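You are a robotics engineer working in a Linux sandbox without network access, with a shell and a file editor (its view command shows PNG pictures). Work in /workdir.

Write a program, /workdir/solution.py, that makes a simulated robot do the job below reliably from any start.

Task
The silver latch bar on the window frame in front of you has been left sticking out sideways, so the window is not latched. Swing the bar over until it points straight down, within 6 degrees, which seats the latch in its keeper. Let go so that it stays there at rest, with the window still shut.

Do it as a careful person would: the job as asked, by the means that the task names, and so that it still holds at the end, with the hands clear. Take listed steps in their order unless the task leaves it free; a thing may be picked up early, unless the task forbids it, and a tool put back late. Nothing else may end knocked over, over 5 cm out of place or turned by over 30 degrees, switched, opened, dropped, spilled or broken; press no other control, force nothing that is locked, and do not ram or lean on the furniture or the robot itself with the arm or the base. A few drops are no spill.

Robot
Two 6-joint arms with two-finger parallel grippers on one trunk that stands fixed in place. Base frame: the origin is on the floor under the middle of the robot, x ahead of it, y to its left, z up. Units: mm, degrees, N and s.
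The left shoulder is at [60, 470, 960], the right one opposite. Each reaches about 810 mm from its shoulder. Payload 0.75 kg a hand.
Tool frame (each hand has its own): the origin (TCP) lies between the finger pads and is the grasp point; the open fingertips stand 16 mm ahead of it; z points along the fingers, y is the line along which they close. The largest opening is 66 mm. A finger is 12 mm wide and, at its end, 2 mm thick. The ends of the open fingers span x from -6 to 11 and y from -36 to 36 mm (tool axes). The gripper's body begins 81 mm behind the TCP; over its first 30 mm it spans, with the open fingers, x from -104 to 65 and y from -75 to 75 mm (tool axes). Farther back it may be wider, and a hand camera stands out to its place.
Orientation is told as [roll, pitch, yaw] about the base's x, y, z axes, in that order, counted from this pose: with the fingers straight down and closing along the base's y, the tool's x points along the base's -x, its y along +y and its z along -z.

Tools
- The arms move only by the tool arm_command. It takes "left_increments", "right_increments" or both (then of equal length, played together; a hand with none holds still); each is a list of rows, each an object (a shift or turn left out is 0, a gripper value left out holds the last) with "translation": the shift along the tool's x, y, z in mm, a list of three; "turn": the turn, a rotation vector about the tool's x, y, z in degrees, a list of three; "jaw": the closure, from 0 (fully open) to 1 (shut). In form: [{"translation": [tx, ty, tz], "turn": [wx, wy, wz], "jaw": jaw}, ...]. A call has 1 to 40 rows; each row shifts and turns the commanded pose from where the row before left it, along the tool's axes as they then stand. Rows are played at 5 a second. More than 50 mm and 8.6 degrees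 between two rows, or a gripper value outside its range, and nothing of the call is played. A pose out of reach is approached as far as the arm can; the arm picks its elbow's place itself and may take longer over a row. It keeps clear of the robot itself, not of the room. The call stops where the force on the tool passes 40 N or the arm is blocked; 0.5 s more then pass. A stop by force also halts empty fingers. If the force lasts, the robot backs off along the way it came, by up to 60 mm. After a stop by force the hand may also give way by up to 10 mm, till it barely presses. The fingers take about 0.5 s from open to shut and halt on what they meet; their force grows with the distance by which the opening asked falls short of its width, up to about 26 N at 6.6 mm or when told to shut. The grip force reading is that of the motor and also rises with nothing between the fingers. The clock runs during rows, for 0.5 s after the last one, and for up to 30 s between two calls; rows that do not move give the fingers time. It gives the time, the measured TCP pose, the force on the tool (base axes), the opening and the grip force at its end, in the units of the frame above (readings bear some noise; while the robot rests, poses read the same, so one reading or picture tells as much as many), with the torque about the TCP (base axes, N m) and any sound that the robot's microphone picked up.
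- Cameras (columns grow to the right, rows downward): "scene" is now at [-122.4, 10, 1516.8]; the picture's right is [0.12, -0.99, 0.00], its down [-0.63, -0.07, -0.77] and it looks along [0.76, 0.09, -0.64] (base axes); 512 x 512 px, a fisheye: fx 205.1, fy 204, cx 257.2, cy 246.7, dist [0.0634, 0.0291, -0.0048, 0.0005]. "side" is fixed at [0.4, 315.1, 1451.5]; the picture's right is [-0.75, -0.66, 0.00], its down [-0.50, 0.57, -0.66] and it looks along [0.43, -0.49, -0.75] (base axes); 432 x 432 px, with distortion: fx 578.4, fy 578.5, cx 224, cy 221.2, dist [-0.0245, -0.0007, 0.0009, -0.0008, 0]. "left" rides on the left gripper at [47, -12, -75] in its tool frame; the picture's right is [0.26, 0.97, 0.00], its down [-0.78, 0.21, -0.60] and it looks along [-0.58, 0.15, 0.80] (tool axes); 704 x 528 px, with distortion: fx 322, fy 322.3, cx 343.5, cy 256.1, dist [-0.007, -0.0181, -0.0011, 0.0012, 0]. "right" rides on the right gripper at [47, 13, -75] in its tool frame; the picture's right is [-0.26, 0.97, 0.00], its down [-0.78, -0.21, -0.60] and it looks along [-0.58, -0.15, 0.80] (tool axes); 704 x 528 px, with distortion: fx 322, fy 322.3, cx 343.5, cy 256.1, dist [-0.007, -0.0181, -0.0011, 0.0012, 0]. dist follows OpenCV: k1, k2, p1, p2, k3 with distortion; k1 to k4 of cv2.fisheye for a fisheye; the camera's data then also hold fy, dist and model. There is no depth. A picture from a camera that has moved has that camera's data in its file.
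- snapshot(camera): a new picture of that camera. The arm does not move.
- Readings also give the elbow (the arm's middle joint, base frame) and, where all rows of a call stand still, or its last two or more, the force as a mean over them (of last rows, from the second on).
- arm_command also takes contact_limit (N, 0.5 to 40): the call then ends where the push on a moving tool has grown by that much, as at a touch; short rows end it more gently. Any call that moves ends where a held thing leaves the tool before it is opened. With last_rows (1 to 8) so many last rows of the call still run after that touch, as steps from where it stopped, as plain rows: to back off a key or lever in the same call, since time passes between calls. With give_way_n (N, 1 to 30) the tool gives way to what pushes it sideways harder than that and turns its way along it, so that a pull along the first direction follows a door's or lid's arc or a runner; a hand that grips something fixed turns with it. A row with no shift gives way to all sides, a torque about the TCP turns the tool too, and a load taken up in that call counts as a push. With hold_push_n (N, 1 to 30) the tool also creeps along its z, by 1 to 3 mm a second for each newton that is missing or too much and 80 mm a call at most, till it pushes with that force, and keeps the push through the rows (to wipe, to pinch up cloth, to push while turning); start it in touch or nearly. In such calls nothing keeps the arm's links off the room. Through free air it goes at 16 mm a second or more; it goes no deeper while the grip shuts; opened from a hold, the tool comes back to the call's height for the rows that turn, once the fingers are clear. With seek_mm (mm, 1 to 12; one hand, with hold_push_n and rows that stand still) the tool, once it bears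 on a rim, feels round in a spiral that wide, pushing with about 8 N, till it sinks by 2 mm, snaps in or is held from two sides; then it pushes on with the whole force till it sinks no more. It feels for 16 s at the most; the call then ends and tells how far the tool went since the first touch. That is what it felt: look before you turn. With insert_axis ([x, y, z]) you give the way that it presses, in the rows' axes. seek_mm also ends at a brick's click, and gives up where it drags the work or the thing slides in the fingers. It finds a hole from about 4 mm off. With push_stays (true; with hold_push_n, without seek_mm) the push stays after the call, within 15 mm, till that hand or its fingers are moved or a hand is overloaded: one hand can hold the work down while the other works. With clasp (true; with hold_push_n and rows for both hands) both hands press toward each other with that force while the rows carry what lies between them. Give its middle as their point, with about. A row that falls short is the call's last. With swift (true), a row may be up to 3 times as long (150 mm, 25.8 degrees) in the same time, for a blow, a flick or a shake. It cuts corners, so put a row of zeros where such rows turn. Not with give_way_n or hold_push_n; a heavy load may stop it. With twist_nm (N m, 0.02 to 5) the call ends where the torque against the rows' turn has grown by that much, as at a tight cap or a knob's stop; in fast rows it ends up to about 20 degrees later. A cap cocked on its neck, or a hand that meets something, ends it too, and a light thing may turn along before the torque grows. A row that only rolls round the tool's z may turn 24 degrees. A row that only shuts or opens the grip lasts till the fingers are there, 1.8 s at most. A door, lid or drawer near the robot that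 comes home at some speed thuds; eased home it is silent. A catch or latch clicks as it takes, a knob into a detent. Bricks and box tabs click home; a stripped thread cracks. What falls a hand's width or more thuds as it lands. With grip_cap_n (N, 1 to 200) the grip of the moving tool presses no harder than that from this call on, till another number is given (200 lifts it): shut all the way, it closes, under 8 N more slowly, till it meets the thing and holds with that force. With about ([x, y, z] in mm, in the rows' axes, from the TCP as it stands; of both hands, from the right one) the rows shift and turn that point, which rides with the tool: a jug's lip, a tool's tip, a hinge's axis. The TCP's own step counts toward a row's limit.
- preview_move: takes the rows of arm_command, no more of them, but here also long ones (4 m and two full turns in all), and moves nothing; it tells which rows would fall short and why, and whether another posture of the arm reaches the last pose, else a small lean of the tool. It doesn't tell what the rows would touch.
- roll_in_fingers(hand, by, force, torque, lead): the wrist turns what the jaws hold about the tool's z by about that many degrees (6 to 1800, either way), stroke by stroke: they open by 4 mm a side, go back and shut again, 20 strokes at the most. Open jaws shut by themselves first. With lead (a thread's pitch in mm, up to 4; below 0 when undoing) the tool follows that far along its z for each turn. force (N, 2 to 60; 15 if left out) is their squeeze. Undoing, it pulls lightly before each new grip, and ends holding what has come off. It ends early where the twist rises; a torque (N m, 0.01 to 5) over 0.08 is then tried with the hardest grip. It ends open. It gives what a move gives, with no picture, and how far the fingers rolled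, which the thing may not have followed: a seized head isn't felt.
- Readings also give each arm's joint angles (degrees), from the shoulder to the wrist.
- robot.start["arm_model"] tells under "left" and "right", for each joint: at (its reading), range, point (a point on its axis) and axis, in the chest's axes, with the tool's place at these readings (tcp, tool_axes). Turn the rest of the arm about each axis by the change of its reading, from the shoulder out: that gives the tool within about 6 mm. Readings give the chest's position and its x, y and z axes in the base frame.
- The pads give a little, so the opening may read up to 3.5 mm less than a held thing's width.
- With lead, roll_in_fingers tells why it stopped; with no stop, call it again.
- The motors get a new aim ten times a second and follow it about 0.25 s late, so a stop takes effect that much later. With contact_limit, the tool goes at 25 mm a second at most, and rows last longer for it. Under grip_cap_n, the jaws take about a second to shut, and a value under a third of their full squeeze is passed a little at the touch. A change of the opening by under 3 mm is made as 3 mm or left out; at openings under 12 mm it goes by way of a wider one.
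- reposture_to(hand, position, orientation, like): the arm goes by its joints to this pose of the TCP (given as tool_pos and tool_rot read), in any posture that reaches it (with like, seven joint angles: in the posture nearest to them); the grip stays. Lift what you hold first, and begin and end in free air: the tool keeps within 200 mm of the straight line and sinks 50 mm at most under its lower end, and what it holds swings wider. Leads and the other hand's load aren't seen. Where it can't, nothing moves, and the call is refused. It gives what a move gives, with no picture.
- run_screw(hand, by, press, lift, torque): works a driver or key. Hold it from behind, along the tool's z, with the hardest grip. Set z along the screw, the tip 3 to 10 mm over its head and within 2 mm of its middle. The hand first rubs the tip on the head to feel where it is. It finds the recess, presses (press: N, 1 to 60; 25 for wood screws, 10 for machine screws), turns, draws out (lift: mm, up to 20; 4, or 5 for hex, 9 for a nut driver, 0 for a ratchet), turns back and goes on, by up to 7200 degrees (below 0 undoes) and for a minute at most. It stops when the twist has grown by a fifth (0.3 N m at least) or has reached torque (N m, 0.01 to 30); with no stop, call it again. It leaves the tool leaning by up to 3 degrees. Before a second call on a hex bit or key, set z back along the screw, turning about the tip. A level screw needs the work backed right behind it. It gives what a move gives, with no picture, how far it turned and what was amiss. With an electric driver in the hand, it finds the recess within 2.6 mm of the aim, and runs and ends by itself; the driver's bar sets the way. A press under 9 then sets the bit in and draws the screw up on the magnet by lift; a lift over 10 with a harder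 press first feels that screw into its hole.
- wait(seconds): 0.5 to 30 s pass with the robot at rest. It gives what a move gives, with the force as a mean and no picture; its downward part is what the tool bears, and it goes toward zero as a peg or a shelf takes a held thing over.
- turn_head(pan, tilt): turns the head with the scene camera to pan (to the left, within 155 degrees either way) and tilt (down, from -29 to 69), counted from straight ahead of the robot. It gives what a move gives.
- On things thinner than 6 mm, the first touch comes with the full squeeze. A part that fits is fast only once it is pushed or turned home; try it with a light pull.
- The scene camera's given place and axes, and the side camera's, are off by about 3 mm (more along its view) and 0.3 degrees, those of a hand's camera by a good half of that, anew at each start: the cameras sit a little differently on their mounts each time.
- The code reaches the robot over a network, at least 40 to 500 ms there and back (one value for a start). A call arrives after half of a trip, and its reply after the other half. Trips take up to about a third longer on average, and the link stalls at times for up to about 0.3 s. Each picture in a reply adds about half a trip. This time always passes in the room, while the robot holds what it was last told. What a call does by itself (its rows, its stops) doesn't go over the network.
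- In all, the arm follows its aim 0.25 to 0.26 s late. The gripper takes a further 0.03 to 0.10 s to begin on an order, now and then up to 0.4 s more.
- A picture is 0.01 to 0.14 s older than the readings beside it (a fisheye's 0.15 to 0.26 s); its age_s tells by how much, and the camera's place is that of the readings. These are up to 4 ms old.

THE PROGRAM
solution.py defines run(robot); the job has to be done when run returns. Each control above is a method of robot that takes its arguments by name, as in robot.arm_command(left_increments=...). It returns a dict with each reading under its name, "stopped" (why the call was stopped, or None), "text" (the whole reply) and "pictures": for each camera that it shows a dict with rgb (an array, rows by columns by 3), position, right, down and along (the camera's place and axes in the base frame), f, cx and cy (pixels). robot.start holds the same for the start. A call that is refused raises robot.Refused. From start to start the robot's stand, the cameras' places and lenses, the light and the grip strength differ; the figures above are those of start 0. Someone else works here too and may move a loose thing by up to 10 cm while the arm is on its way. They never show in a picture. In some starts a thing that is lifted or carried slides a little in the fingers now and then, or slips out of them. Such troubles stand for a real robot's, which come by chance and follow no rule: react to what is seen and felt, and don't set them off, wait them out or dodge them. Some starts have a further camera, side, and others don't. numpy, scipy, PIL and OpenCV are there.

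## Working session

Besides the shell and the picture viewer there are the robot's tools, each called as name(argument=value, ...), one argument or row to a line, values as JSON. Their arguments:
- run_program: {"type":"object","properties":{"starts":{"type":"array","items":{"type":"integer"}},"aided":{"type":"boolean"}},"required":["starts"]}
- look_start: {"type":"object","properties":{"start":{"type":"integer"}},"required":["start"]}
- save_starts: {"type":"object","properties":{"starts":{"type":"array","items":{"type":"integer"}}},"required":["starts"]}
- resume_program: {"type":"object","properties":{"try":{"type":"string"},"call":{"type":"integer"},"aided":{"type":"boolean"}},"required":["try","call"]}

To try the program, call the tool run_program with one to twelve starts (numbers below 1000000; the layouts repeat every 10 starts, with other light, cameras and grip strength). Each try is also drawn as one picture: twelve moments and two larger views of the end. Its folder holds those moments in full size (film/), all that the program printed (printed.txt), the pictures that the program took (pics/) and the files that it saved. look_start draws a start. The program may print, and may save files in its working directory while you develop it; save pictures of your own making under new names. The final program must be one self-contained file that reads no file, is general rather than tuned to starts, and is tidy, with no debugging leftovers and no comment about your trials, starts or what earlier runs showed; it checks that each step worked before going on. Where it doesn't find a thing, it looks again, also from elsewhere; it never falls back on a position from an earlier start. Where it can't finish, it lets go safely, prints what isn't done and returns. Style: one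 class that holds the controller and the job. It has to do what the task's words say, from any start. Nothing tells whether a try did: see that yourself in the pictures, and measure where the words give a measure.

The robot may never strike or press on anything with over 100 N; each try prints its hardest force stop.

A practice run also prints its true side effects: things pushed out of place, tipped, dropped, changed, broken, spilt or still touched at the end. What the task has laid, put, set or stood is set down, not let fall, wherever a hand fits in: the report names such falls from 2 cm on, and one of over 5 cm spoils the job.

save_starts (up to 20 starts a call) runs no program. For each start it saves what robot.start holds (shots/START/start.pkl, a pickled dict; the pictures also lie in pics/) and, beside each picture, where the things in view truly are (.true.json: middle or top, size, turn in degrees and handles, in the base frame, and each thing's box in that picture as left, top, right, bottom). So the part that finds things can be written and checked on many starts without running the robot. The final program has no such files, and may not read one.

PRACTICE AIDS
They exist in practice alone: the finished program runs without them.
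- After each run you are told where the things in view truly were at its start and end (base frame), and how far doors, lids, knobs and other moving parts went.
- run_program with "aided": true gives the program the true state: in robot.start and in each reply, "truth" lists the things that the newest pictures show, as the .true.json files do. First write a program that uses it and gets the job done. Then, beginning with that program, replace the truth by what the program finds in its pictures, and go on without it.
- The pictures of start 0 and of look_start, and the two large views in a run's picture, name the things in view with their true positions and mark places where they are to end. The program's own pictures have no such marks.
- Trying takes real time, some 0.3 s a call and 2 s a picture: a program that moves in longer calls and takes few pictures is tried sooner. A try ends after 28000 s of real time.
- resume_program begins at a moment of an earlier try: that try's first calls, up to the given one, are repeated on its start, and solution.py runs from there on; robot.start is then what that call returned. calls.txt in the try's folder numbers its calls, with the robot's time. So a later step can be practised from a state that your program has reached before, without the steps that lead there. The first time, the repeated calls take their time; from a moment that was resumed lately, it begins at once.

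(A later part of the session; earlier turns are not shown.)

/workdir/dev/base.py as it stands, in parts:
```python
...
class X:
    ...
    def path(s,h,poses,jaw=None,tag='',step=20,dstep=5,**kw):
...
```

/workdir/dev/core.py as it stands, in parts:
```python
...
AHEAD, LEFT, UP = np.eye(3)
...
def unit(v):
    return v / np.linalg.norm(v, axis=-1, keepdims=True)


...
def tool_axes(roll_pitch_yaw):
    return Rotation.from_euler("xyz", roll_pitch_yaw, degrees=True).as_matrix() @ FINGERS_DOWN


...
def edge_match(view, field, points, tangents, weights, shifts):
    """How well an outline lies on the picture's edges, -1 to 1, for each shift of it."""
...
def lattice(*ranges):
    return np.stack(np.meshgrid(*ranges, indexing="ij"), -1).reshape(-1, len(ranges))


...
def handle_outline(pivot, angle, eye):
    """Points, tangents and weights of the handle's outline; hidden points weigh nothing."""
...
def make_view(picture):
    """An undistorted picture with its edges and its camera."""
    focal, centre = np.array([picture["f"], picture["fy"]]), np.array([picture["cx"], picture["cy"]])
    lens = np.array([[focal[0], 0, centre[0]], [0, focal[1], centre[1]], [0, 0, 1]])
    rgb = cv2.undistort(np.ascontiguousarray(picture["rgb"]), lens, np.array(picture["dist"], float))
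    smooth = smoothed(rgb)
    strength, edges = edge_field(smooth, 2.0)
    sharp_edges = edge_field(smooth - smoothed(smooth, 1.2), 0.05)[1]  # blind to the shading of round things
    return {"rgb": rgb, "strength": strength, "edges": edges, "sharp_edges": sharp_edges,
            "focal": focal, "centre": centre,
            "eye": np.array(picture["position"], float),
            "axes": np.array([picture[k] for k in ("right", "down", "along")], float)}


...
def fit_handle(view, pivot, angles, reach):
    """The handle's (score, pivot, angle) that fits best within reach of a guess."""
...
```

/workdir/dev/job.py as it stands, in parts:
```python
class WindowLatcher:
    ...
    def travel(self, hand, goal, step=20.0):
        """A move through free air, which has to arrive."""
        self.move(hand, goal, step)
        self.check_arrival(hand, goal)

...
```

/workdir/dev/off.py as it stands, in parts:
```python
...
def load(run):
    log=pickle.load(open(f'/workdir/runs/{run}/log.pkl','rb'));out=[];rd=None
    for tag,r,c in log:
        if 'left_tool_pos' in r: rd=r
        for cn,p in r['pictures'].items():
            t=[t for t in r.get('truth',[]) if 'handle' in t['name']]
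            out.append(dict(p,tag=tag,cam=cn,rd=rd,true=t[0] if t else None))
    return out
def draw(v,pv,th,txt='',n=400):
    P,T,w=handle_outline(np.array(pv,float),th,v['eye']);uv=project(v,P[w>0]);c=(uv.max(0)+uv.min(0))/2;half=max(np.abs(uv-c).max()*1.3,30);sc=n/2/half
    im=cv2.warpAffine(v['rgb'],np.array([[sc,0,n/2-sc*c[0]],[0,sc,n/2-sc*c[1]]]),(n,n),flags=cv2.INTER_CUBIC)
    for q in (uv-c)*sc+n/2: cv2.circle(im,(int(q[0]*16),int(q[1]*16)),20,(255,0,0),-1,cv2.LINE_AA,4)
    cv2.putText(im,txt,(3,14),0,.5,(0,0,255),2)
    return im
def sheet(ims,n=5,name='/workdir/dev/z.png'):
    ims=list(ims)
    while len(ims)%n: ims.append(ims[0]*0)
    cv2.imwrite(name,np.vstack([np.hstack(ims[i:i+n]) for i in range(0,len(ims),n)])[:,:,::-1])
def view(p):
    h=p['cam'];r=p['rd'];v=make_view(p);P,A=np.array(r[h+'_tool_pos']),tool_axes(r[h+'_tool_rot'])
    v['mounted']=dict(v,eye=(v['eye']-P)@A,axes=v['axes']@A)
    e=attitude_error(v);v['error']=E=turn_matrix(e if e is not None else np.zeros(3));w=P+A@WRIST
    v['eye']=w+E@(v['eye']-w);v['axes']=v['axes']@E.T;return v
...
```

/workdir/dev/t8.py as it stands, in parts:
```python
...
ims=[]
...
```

View /workdir/dev/z.png

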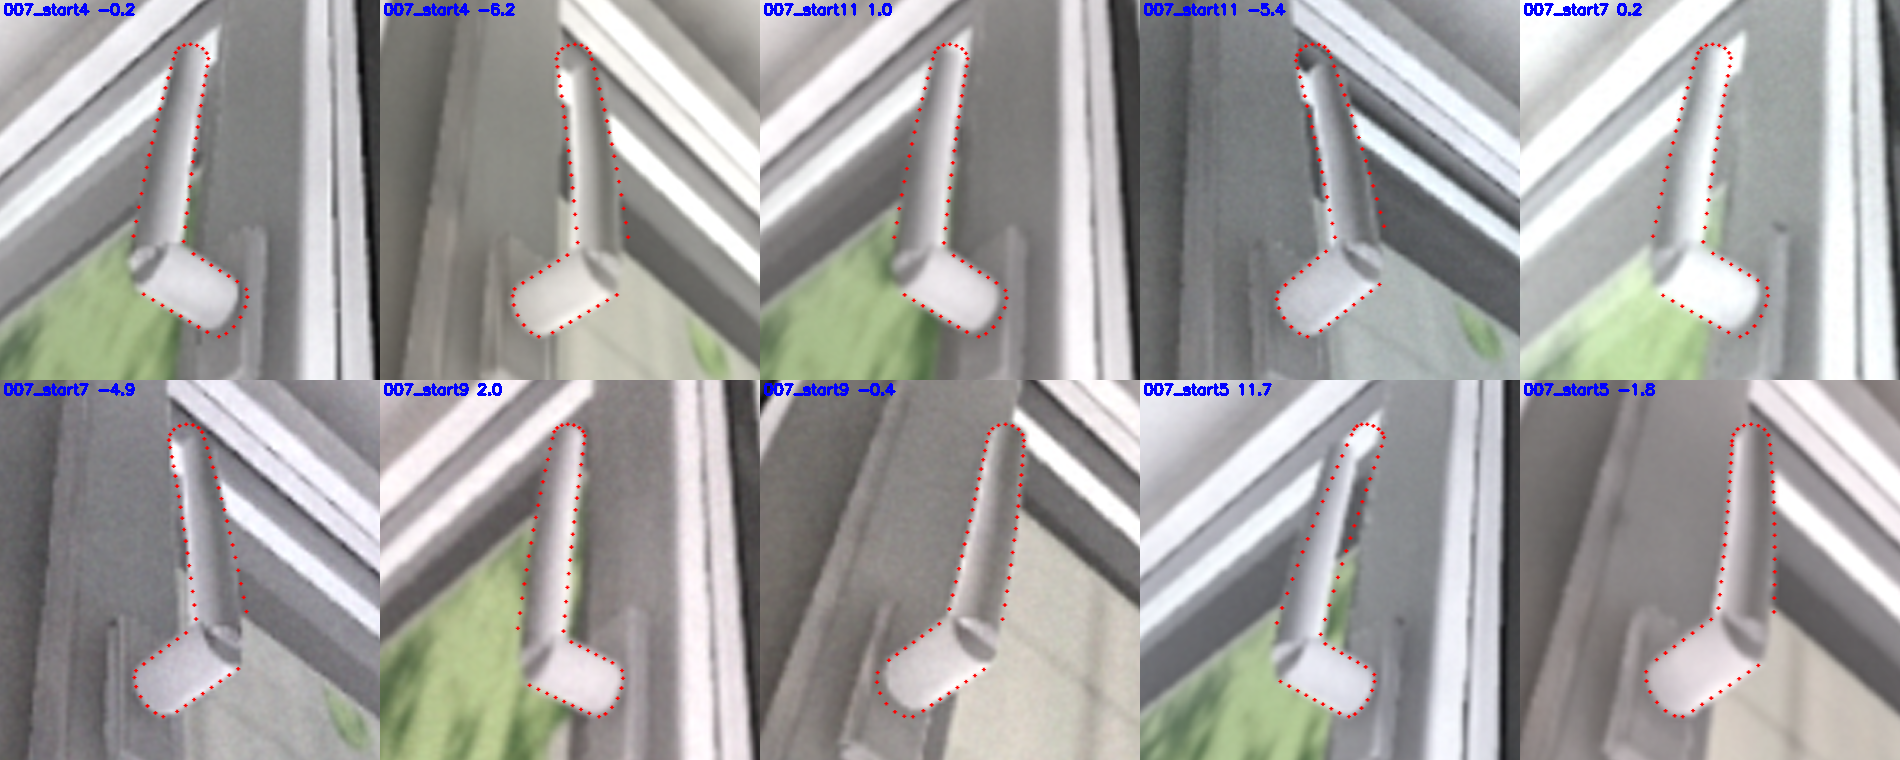

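```bash
cd /workdir/dev && cat > t12.py <<'EOF'
from off import *
import glob,os,time
def prof(v,pv,angles,reach,dep):
    out=[]
    sight=unit(pv-v['eye']);side=unit(np.cross(sight,AHEAD+UP))
    S=lattice(np.arange(-reach,reach+.1,.5),np.arange(-reach,reach+.1,.5),np.linspace(-dep,dep,3) if dep else [0])@[side,np.cross(sight,side),sight]
    return np.array([edge_match(v,v['sharp_edges'],*handle_outline(pv,a,v['eye']),S).max() for a in angles])
A=np.arange(-12,91,1.0)
for d in sorted(glob.glob('/workdir/runs/00[67]_*')):
    run=os.path.basename(d);P=load(run);V=[]
    for p,p0 in zip(P[-2:],P[:2]):
        v=view(p);g=fit_handle(view(p0),np.array(p['true']['pivot']),[90],24)[1];V.append((v,g))
    s=run
    for reach,dep in((2,0),(4,0),(4,5),(7,5)):
        t=time.time()
        pr=[prof(v,g,A,reach,dep) for v,g in V];j=sum(pr)/2
        s+=' | %3d %3d J%3d %.2f/%.2f'%(A[pr[0].argmax()],A[pr[1].argmax()],A[j.argmax()],j.max(),j[np.abs(A)>4].max())
    print(s,'%.1f'%(time.time()-t))
EOF
python3 t12.py
```

```text
006_start0 |   0   0 J  0 0.79/0.59 |   0   0 J  0 0.79/0.63 |   0   0 J  0 0.80/0.63 |   0   0 J  0 0.80/0.63 1.7
006_start1 |   0  -4 J  0 0.72/0.62 |   0  -4 J  0 0.72/0.62 |   0  -4 J  0 0.73/0.63 |   0  -4 J  0 0.73/0.63 1.7
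006_start2 |  -1   0 J  0 0.68/0.57 |  -1   0 J -1 0.69/0.57 |  -1   0 J -1 0.69/0.59 |  -1   0 J -1 0.69/0.59 1.8
007_start10 |   0   0 J  0 0.78/0.63 |   0   0 J  0 0.78/0.64 |   0   0 J  0 0.79/0.65 |   0   0 J  0 0.79/0.65 1.8
007_start11 |   1  -5 J  1 0.66/0.62 |   1  -5 J  1 0.66/0.63 |   0  -5 J  1 0.67/0.63 |   0  -5 J  1 0.67/0.63 1.8
007_start12 |  -1   0 J  0 0.76/0.56 |  -1   0 J  0 0.76/0.61 |  -1   0 J  0 0.76/0.63 |  -1   0 J  0 0.76/0.63 1.5
007_start3 |   0   0 J  0 0.75/0.60 |   0   0 J  0 0.75/0.60 |   0   0 J  0 0.75/0.63 |   0   0 J  0 0.75/0.63 1.6
007_start4 |   0  -4 J  2 0.68/0.62 |   0  -4 J  0 0.68/0.62 |   0  -4 J  2 0.69/0.63 |   0  -4 J  2 0.69/0.63 1.6
007_start5 |   7  -1 J  0 0.66/0.61 |   7  -3 J  0 0.66/0.61 |   7  -1 J -1 0.67/0.61 |   7  -1 J -1 0.67/0.63 1.6
007_start6 |   1   0 J  0 0.72/0.62 |   1   0 J  0 0.72/0.62 |   0   0 J  0 0.72/0.63 |   0   0 J  0 0.72/0.63 1.5
007_start7 |  -1  -5 J  0 0.55/0.50 |   0  -3 J -3 0.59/0.52 |   0  -3 J -3 0.60/0.53 |   0  -4 J  0 0.60/0.54 1.5
007_start8 |   0   0 J  0 0.67/0.54 |   0   0 J  0 0.67/0.55 |   0   0 J  0 0.67/0.57 |   0   0 J  0 0.67/0.57 1.5
007_start9 |   3   0 J  1 0.62/0.56 |   3   0 J  0 0.64/0.56 |   3   0 J  1 0.66/0.58 |   3   0 J  1 0.66/0.58 1.6
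```

```bash
cd /workdir && for s in 4 5 7 9 11; do tail -2 runs/007_start$s/calls.txt | cut -c1-150; done; cat > dev/probe.py <<'EOF'

import pickle
def run(robot):
    w=WindowLatcher(robot);log=[]
    def snap(h,tag):
        r=robot.snapshot(camera=h);r.update({k:v for k,v in w.reading.items() if k not in r});log.append((tag,r,None))
    w.travel('right',(np.array([190.,-330,1000]),tool_axes([0,0,60])))
    for tag,p,rot in (('a',[190,20,960],[0,0,-25]),('b',[190,-50,960],[0,0,0]),('c',[215,-50,920],[0,0,0]),('d',[215,20,920],[0,0,-25]),('e',[215,280,920],[0,0,-70])):
        try:
            w.travel('left',(np.array(p,float),tool_axes(rot)));snap('left',tag)
        except Trouble as t: print(tag,t)
    pickle.dump(log,open('log.pkl','wb'))
EOF
cat dev/core.py dev/job.py dev/probe.py > solution.py
```

```text
40 63.0 s arm_command
41 63.0 s snapshot
39 76.1 s arm_command
40 76.5 s snapshot
39 57.0 s arm_command
40 57.1 s snapshot
40 63.2 s arm_command
41 63.4 s snapshot
46 63.9 s arm_command
47 64.0 s snapshot
```

resume_program(
  try="007_start4",
  call=41,
  aided=true,
)

```text
start 4: the program ran to its end; ended at 76 s after 11 calls; force stops 1, the hardest at 40 N; side effects: none; picture: runs/008_start4/film.png
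truly, at the start (base frame, mm): left window handle middle [329.0, 17.0, 768.0], turned to 90.0 degrees (shut 0.0, open 90.0); left window sash middle [405.0, 420.0, 1165.0], turned to 0.0 degrees (shut 0.0, open 80.0)
truly, at the end (base frame, mm): left window handle middle [329.0, -25.0, 727.0], turned to -0.0 degrees (shut 0.0, open 90.0); left window sash middle [405.0, 420.0, 1165.0], turned to 0.0 degrees (shut 0.0, open 80.0)
truly, parts that move: left window handle turns from 0 (shut) to 90 (open) degrees: 90 at the start, -0 to 90 on the way, -0 at the end; left window sash turns from 0 (shut) to 80 (open) degrees: 0 at the start, 0 to 0 on the way, 0 at the end
```

resume_program(
  try="007_start5",
  call=40,
  aided=true,
)

```text
start 5: the program ran to its end; ended at 95 s after 11 calls; force stops 1, the hardest at 40 N; side effects: none; picture: runs/009_start5/film.png
truly, at the start (base frame, mm): left window handle middle [329.0, -33.0, 768.0], turned to 90.0 degrees (shut 0.0, open 90.0); left window sash middle [405.0, 370.0, 1165.0], turned to 0.0 degrees (shut 0.0, open 80.0)
truly, at the end (base frame, mm): left window handle middle [329.0, -75.0, 727.0], turned to -0.0 degrees (shut 0.0, open 90.0); left window sash middle [405.0, 370.0, 1165.0], turned to 0.0 degrees (shut 0.0, open 80.0)
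truly, parts that move: left window handle turns from 0 (shut) to 90 (open) degrees: 90 at the start, -0 to 90 on the way, -0 at the end; left window sash turns from 0 (shut) to 80 (open) degrees: 0 at the start, 0 to 0 on the way, 0 at the end
```

resume_program(
  try="007_start7",
  call=40,
  aided=true,
)

```text
start 7: the program ran to its end; ended at 70 s after 11 calls; force stops 1, the hardest at 40 N; side effects: none; picture: runs/010_start7/film.png
truly, at the start (base frame, mm): left window handle middle [329.0, 17.0, 768.0], turned to 90.0 degrees (shut 0.0, open 90.0); left window sash middle [405.0, 420.0, 1165.0], turned to -0.0 degrees (shut 0.0, open 80.0)
truly, at the end (base frame, mm): left window handle middle [329.0, -25.0, 727.0], turned to -0.0 degrees (shut 0.0, open 90.0); left window sash middle [405.0, 420.0, 1165.0], turned to 0.0 degrees (shut 0.0, open 80.0)
truly, parts that move: left window handle turns from 0 (shut) to 90 (open) degrees: 90 at the start, -0 to 90 on the way, -0 at the end; left window sash turns from 0 (shut) to 80 (open) degrees: -0 at the start, -0 to -0 on the way, 0 at the end
```

resume_program(
  try="007_start9",
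  call=41,
  aided=true,
)

```text
start 9: the program ran to its end; ended at 77 s after 11 calls; force stops 1, the hardest at 40 N; side effects: none; picture: runs/011_start9/film.png
truly, at the start (base frame, mm): left window handle middle [379.0, -33.0, 768.0], turned to 90.0 degrees (shut 0.0, open 90.0); left window sash middle [455.0, 370.0, 1165.0], turned to 0.0 degrees (shut 0.0, open 80.0)
truly, at the end (base frame, mm): left window handle middle [379.0, -75.0, 727.0], turned to -0.0 degrees (shut 0.0, open 90.0); left window sash middle [455.0, 370.0, 1165.0], turned to 0.0 degrees (shut 0.0, open 80.0)
truly, parts that move: left window handle turns from 0 (shut) to 90 (open) degrees: 90 at the start, -0 to 90 on the way, -0 at the end; left window sash turns from 0 (shut) to 80 (open) degrees: 0 at the start, 0 to 0 on the way, 0 at the end
```

```bash
cd /workdir/dev && cat > t13.py <<'EOF'
from off import *
def prof(v,pv,angles,reach):
    sight=unit(pv-v['eye']);side=unit(np.cross(sight,AHEAD+UP))
    S=lattice(np.arange(-reach,reach+.1,.7),np.arange(-reach,reach+.1,.7),[-5,0,5])@[side,np.cross(sight,side),sight]
    sc=np.array([edge_match(v,v['sharp_edges'],*handle_outline(pv,a,v['eye']),S) for a in angles])
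    return sc.max(1),S[sc.argmax(1)]
A=np.arange(-12,30,1.0);ims=[]
for run in ('008_start4','009_start5','010_start7','011_start9'):
    for p in load(run):
        v=view(p);g=np.array(p['true']['pivot'],float)
        j,S=prof(v,g,A,12);k=j.argmax()
        print(run,p['tag'],A[k],'%.2f/%.2f'%(j[np.abs(A)<2].max(),j[np.abs(A)>4].max()),S[k].round(1))
        ims.append(draw(v,g+S[k],A[k],'%s %s %d'%(run,p['tag'],A[k]),380))
sheet(ims,5)
EOF
python3 t13.py
```

```text
008_start4 a 0.0 0.78/0.58 [-0.1  2.2  6. ]
008_start4 b 0.0 0.79/0.58 [0.6 0.8 0.6]
008_start4 c 0.0 0.80/0.58 [ 5.8  1.5 -1.6]
008_start4 d 0.0 0.79/0.57 [1.9 2.1 1.2]
008_start4 e -2.0 0.65/0.62 [ 5.3 -2.6 -1.8]
009_start5 a 0.0 0.75/0.59 [8.3 7.9 3.6]
009_start5 b 0.0 0.72/0.54 [9.3 4.9 0.7]
009_start5 c 0.0 0.69/0.52 [12.6  4.2  3.4]
009_start5 d 0.0 0.77/0.58 [7.5 9.3 2.5]
009_start5 e -1.0 0.62/0.61 [ 8.  -0.1 -4.5]
010_start7 a 1.0 0.71/0.54 [-0.7 -1.3 -6.8]
010_start7 b 0.0 0.71/0.55 [-9.1  0.9 -0.7]
010_start7 c 0.0 0.74/0.51 [-9.7  0.8 -1.3]
010_start7 d 0.0 0.73/0.50 [-8.5  0.3 -0.8]
010_start7 e 0.0 0.60/0.49 [-6.3 -6.4 -5. ]
011_start9 a 1.0 0.67/0.51 [ 3.   1.4 -4.9]
011_start9 b 1.0 0.65/0.44 [1.2 4.3 0.9]
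011_start9 c 0.0 0.66/0.43 [1.2 5.  0.9]
011_start9 d 1.0 0.70/0.50 [-0.3  2.5 -9.2]
011_start9 e 0.0 0.60/0.43 [-0.3 -0.4  0.4]
```

View /workdir/dev/z.png

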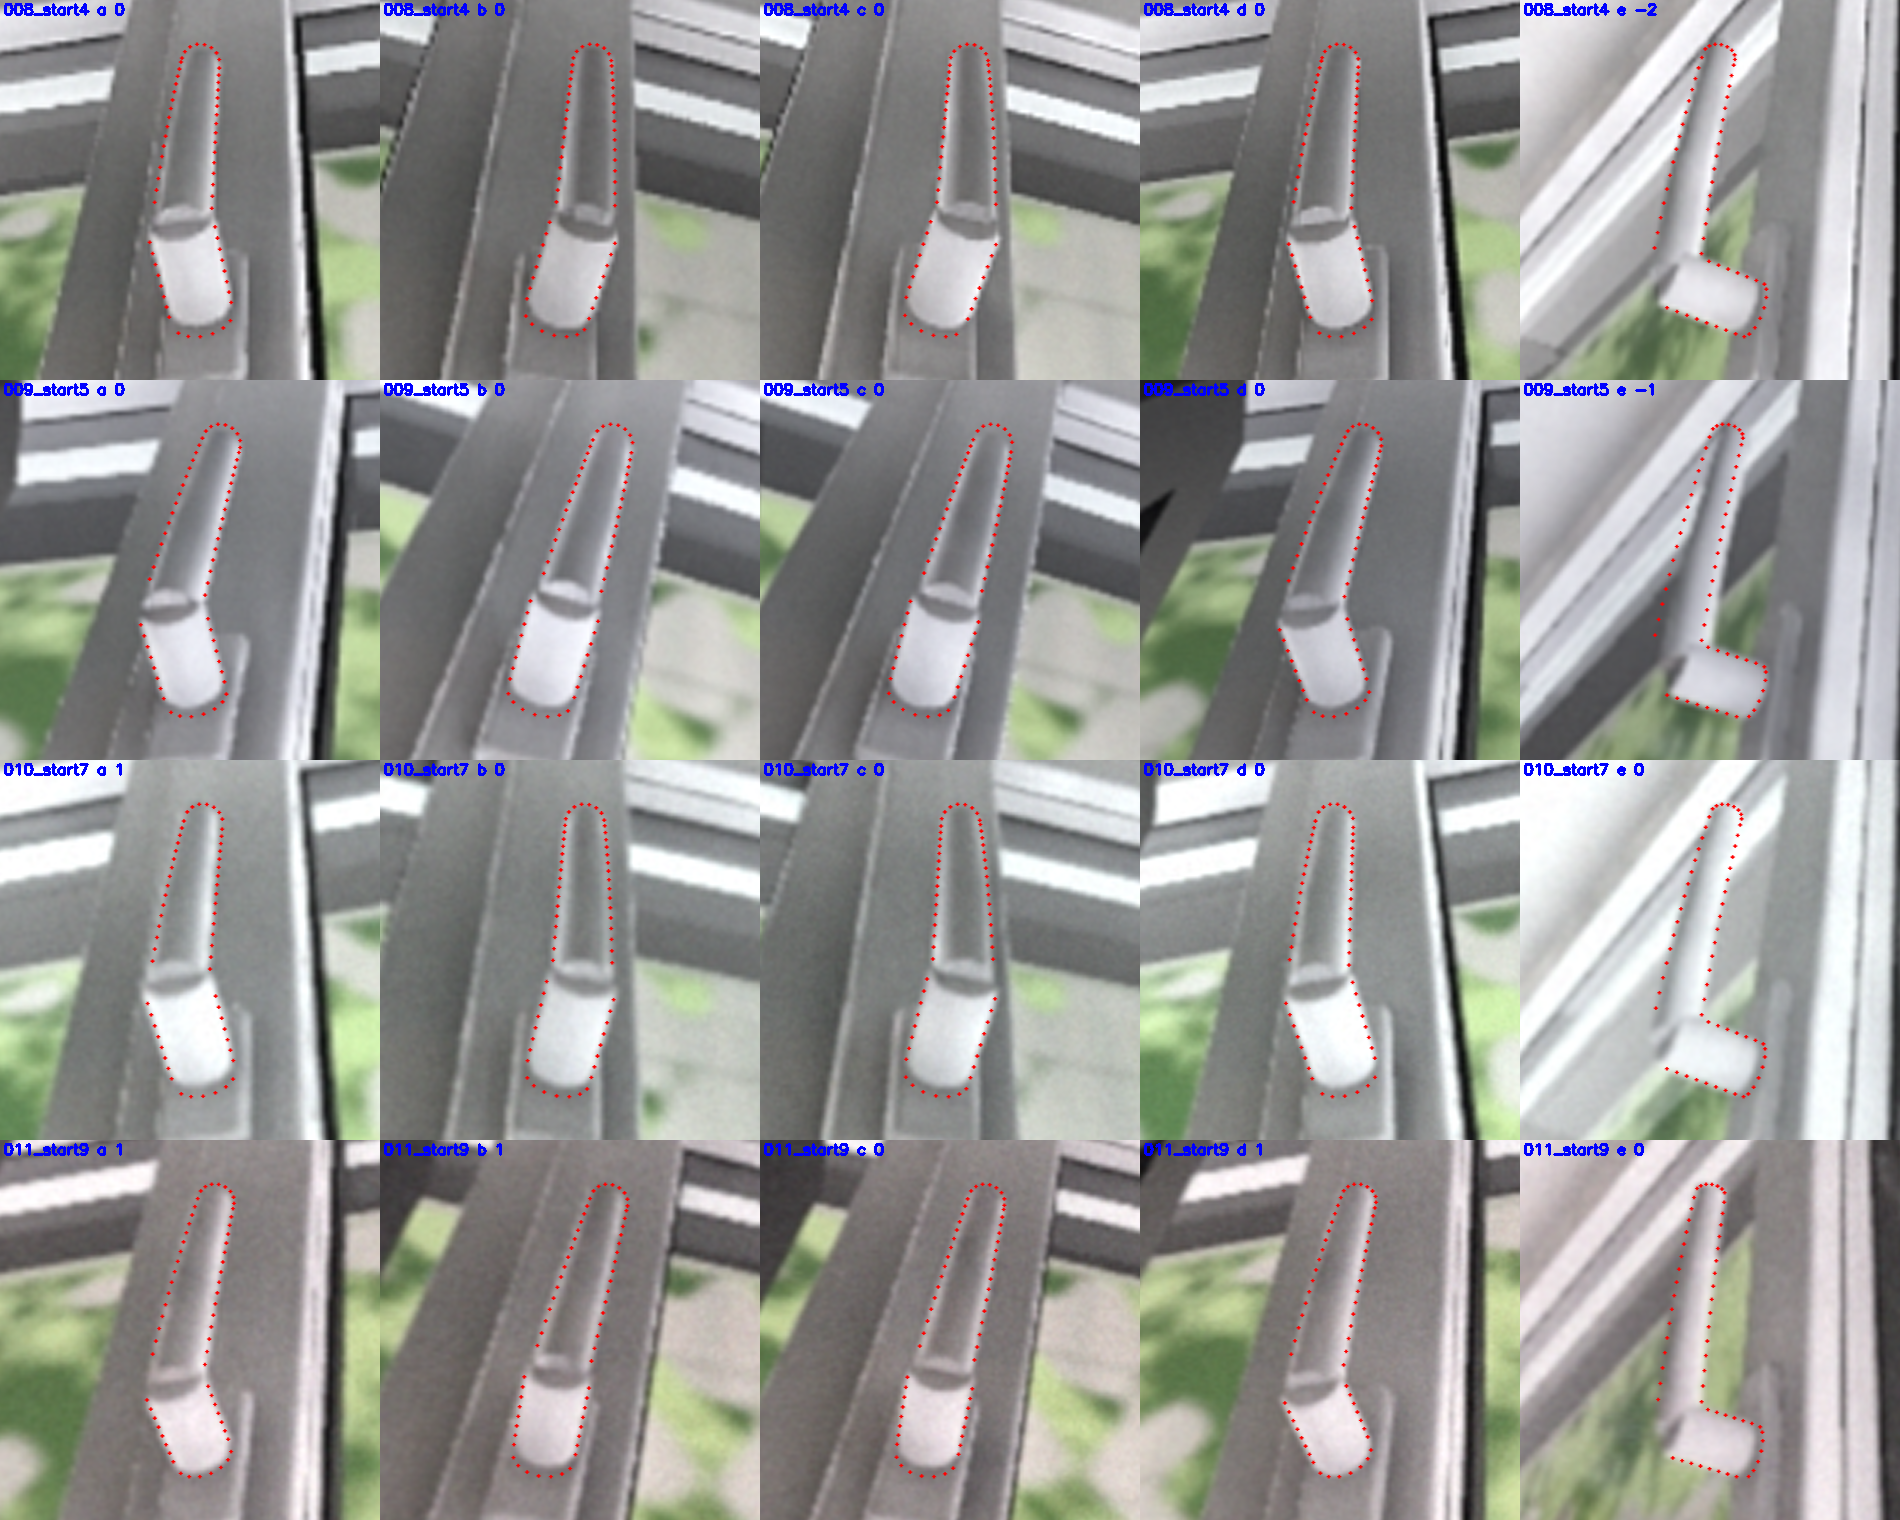

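```bash
cd /workdir && cut -c1-170 runs/007_start5/notes.txt; cut -c1-170 runs/007_start6/notes.txt; cat > solution.py <<'EOF'
def run(robot):
    robot.snapshot(camera='left');robot.snapshot(camera='right')
EOF
```

```text
2 look left [-0.9 -3.   2.2] [-0.9 -3.   2.2]
4 look right [ 0.2 -2.8  2. ] [ 0.2 -2.8  2. ]
4 found 0.71 [374.1 -68.  765.2] 90.0 0.87 [371.8 -77.  769.5] 90.0
7 look left [-1.6  1.4 -0.7] [-1.6  1.3 -0.7]
7 sight 140 0.76 [373.5 -67.2 767. ]
9 look left [-1.7  1.3 -0.7] [-1.8  1.2 -0.7]
9 sight 105 0.83 [374.3 -66.7 767.7]
11 look left [-1.8  1.3 -0.7] [-1.9  1.2 -0.6]
11 sight 75 0.72 [374.3 -65.8 768.2]
11 tips [-1.   0.9  0. ]
13 near 38 [-0.6  1.2 -2. ] | F [-5.1, 9.2, 5.1] 12 gap 8.2 q [ 24 -50 -13] T [90.0]
14 near 22 [0.8 0.  0.3] | F [-4.8, 8.7, 7.7] 13 gap 8.2 q [ 27 -44 -14] T [90.0]
15 near 13 [ 0.7 -0.   0.4] | F [-6.2, 9.4, 6.5] 13 gap 8.2 q [ 28 -41 -14] T [90.0]
16 push 87.0 91.3 104.0 1.7 0.0 | F [-4.2, 7.1, 14.2] 16 gap 8.8 q [ 31 -34 -17] T [89.7]
17 push 82.3 85.6 101.7 2.1 2.7 | F [-7.7, 12.5, 18.6] 24 gap 9.4 q [ 33 -33 -19] T [84.0]
18 push 76.6 78.7 101.3 2.4 4.8 | F [-5.6, 11.9, 18.8] 23 gap 9.5 q [ 35 -30 -21] T [77.0]
19 push 69.7 72.0 100.8 2.9 6.3 | F [-1.5, 8.0, 18.1] 20 gap 9.4 q [ 38 -28 -24] T [70.1]
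20 push 63.0 64.6 100.5 2.7 8.5 | F [-2.1, 10.0, 18.7] 21 gap 9.4 q [ 41 -26 -25] T [62.5]
21 push 55.6 55.6 99.8 2.2 10.3 | F [-3.3, 11.9, 19.1] 23 gap 9.4 q [ 44 -24 -28] T [53.5]
22 push 46.6 46.6 99.6 2.8 10.4 | F [-2.3, 14.8, 19.1] 24 gap 9.4 q [ 47 -23 -30] T [44.5]
23 push 37.6 37.4 99.1 4.0 10.3 | F [-3.8, 18.2, 19.2] 27 gap 9.4 q [ 51 -22 -32] T [35.1]
24 push 28.4 28.8 98.3 4.5 9.9 | F [-4.0, 22.1, 18.8] 29 gap 9.6 q [ 53 -21 -33] T [26.5]
25 push 19.8 18.8 98.1 4.8 10.8 | F [-4.8, 24.6, 17.1] 30 gap 9.8 q [ 56 -20 -33] T [16.4]
26 push 12.5 11.3 97.5 5.0 9.2 | F [-5.8, 23.0, 16.9] 29 gap 9.8 q [ 58 -19 -34] T [9.1]
27 push 7.5 6.9 97.5 5.2 7.7 | F [-7.0, 25.2, 17.1] 31 gap 10.0 q [ 59 -19 -33] T [4.8]
28 push 4.6 2.9 97.4 5.2 7.2 | F [-6.5, 25.3, 19.0] 32 gap 10.0 q [ 60 -18 -33] T [1.0]
  !! 29 ['stopped in row 3 (left hand): the force on the tool passed its limit at 40 N (the readings are from after the stop); the commanded pose is now the measured one'
29 push 1.4 1.8 98.7 5.6 5.7 | F [0.8, 2.4, -0.6] 3 gap 10.2 q [ 60 -19 -33] T [-0.0]
38 look left [-0.9 -3.   2.2] [-0.9 -3.   2.2]
40 look right [ 0.1 -2.5  1.9] [ 0.1 -2.6  1.9]
40 measure 0.58 [373.8 -67.6 765.2] 0.79 0.7 [372.9 -75.5 766.1] -0.7
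2 look left [-1.4  2.1  3.9] [-1.4  2.1  3.9]
4 look right [ 0.9 -0.7 -0.6] [ 0.9 -0.7 -0.6]
4 found 0.62 [404.6 -79.9 771.3] 90.0 0.82 [416.7 -75.3 768. ] 90.0
7 look left [-2.   2.9  4.2] [-2.1  2.9  4.2]
7 sight 140 0.75 [408.5 -79.9 766.5]
9 look left [-2.   2.9  4.3] [-2.   2.9  4.2]
9 sight 105 0.81 [408.  -80.6 766.4]
11 look left [-2.   2.8  4.4] [-2.   2.8  4.3]
11 sight 75 0.8 [407.2 -80.4 766. ]
11 tips [ 1.  -3.7 -2. ]
13 near 38 [-3.  -0.7 -2. ] | F [-7.2, 12.0, 5.0] 15 gap 7.1 q [ 29 -78 -14] T [90.0]
14 near 22 [ 0.7 -0.8 -1. ] | F [-8.3, 8.4, 7.9] 14 gap 7.1 q [ 32 -72 -14] T [90.0]
15 near 13 [ 1.8 -0.9  3.2] | F [-4.8, 4.1, 6.4] 9 gap 7.1 q [ 32 -68 -15] T [90.0]
16 near 11 [ 3.  -1.5  2.2] | F [-0.2, -1.0, 5.3] 5 gap 7.1 q [ 33 -65 -15] T [90.0]
17 near 9 [ 1.7 -0.1  0.5] | F [1.1, -1.8, 3.5] 4 gap 7.1 q [ 33 -61 -16] T [90.0]
18 near 7 [ 0.   0.3 -0.2] | F [2.8, -2.4, 3.7] 5 gap 7.1 q [ 34 -59 -16] T [90.0]
19 push 87.0 90.4 106.1 -1.7 0.0 | F [-7.9, 11.8, 16.7] 22 gap 7.8 q [ 35 -56 -17] T [89.9]
20 push 81.4 84.0 104.5 -2.2 2.0 | F [-8.6, 11.3, 17.5] 23 gap 8.1 q [ 37 -50 -19] T [83.7]
21 push 75.0 76.4 104.6 -2.4 3.7 | F [-7.8, 11.0, 18.4] 23 gap 7.8 q [ 39 -47 -21] T [76.1]
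22 push 67.4 68.5 104.2 -2.7 4.8 | F [-7.6, 10.7, 18.5] 23 gap 7.8 q [ 42 -43 -24] T [68.1]
23 push 59.5 60.3 103.8 -3.1 5.7 | F [-7.4, 12.0, 19.7] 24 gap 7.8 q [ 45 -41 -26] T [60.1]
24 push 51.3 52.2 103.8 -3.3 6.7 | F [-8.0, 13.2, 19.1] 25 gap 7.8 q [ 48 -39 -28] T [51.9]
25 push 43.2 43.7 103.9 -3.9 8.2 | F [-7.7, 15.8, 19.5] 26 gap 7.8 q [ 52 -37 -29] T [43.3]
26 push 34.7 35.0 103.9 -4.0 9.1 | F [-10.1, 21.1, 18.6] 30 gap 7.8 q [ 54 -36 -30] T [34.7]
27 push 26.0 26.3 103.9 -4.4 9.8 | F [-9.9, 21.9, 19.3] 31 gap 8.1 q [ 57 -35 -31] T [25.7]
28 push 17.5 16.9 103.8 -4.6 10.2 | F [-9.5, 25.6, 18.9] 33 gap 8.1 q [ 60 -34 -32] T [16.3]
29 push 11.3 11.4 103.8 -4.9 9.4 | F [-10.6, 26.6, 17.9] 34 gap 8.1 q [ 61 -34 -32] T [10.8]
30 push 7.6 7.3 103.5 -5.1 9.5 | F [-12.1, 27.8, 17.1] 35 gap 8.1 q [ 62 -33 -32] T [6.6]
31 push 4.9 4.3 103.3 -5.4 9.3 | F [-11.3, 27.8, 16.2] 34 gap 8.1 q [ 63 -33 -32] T [3.6]
32 push 2.8 2.3 103.5 -5.3 8.8 | F [-12.3, 29.3, 16.0] 36 gap 8.1 q [ 64 -34 -32] T [1.5]
  !! 33 ['stopped in row 3 (left hand): the force on the tool passed its limit at 40 N (the readings are from after the stop); the commanded pose is now the measured one'
33 push 0.75 0.83 103.5 -5.6 8.4 | F [0.4, -0.5, -1.2] 1 gap 8.4 q [ 64 -33 -32] T [-0.0]
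42 look left [-1.3  2.   4. ] [-1.3  2.   4. ]
44 look right [ 1.  -0.7 -0.6] [ 1.  -0.7 -0.6]
44 measure 0.76 [403.4 -75.7 773.3] -0.54 0.67 [415.8 -76.7 772.1] -0.07
```

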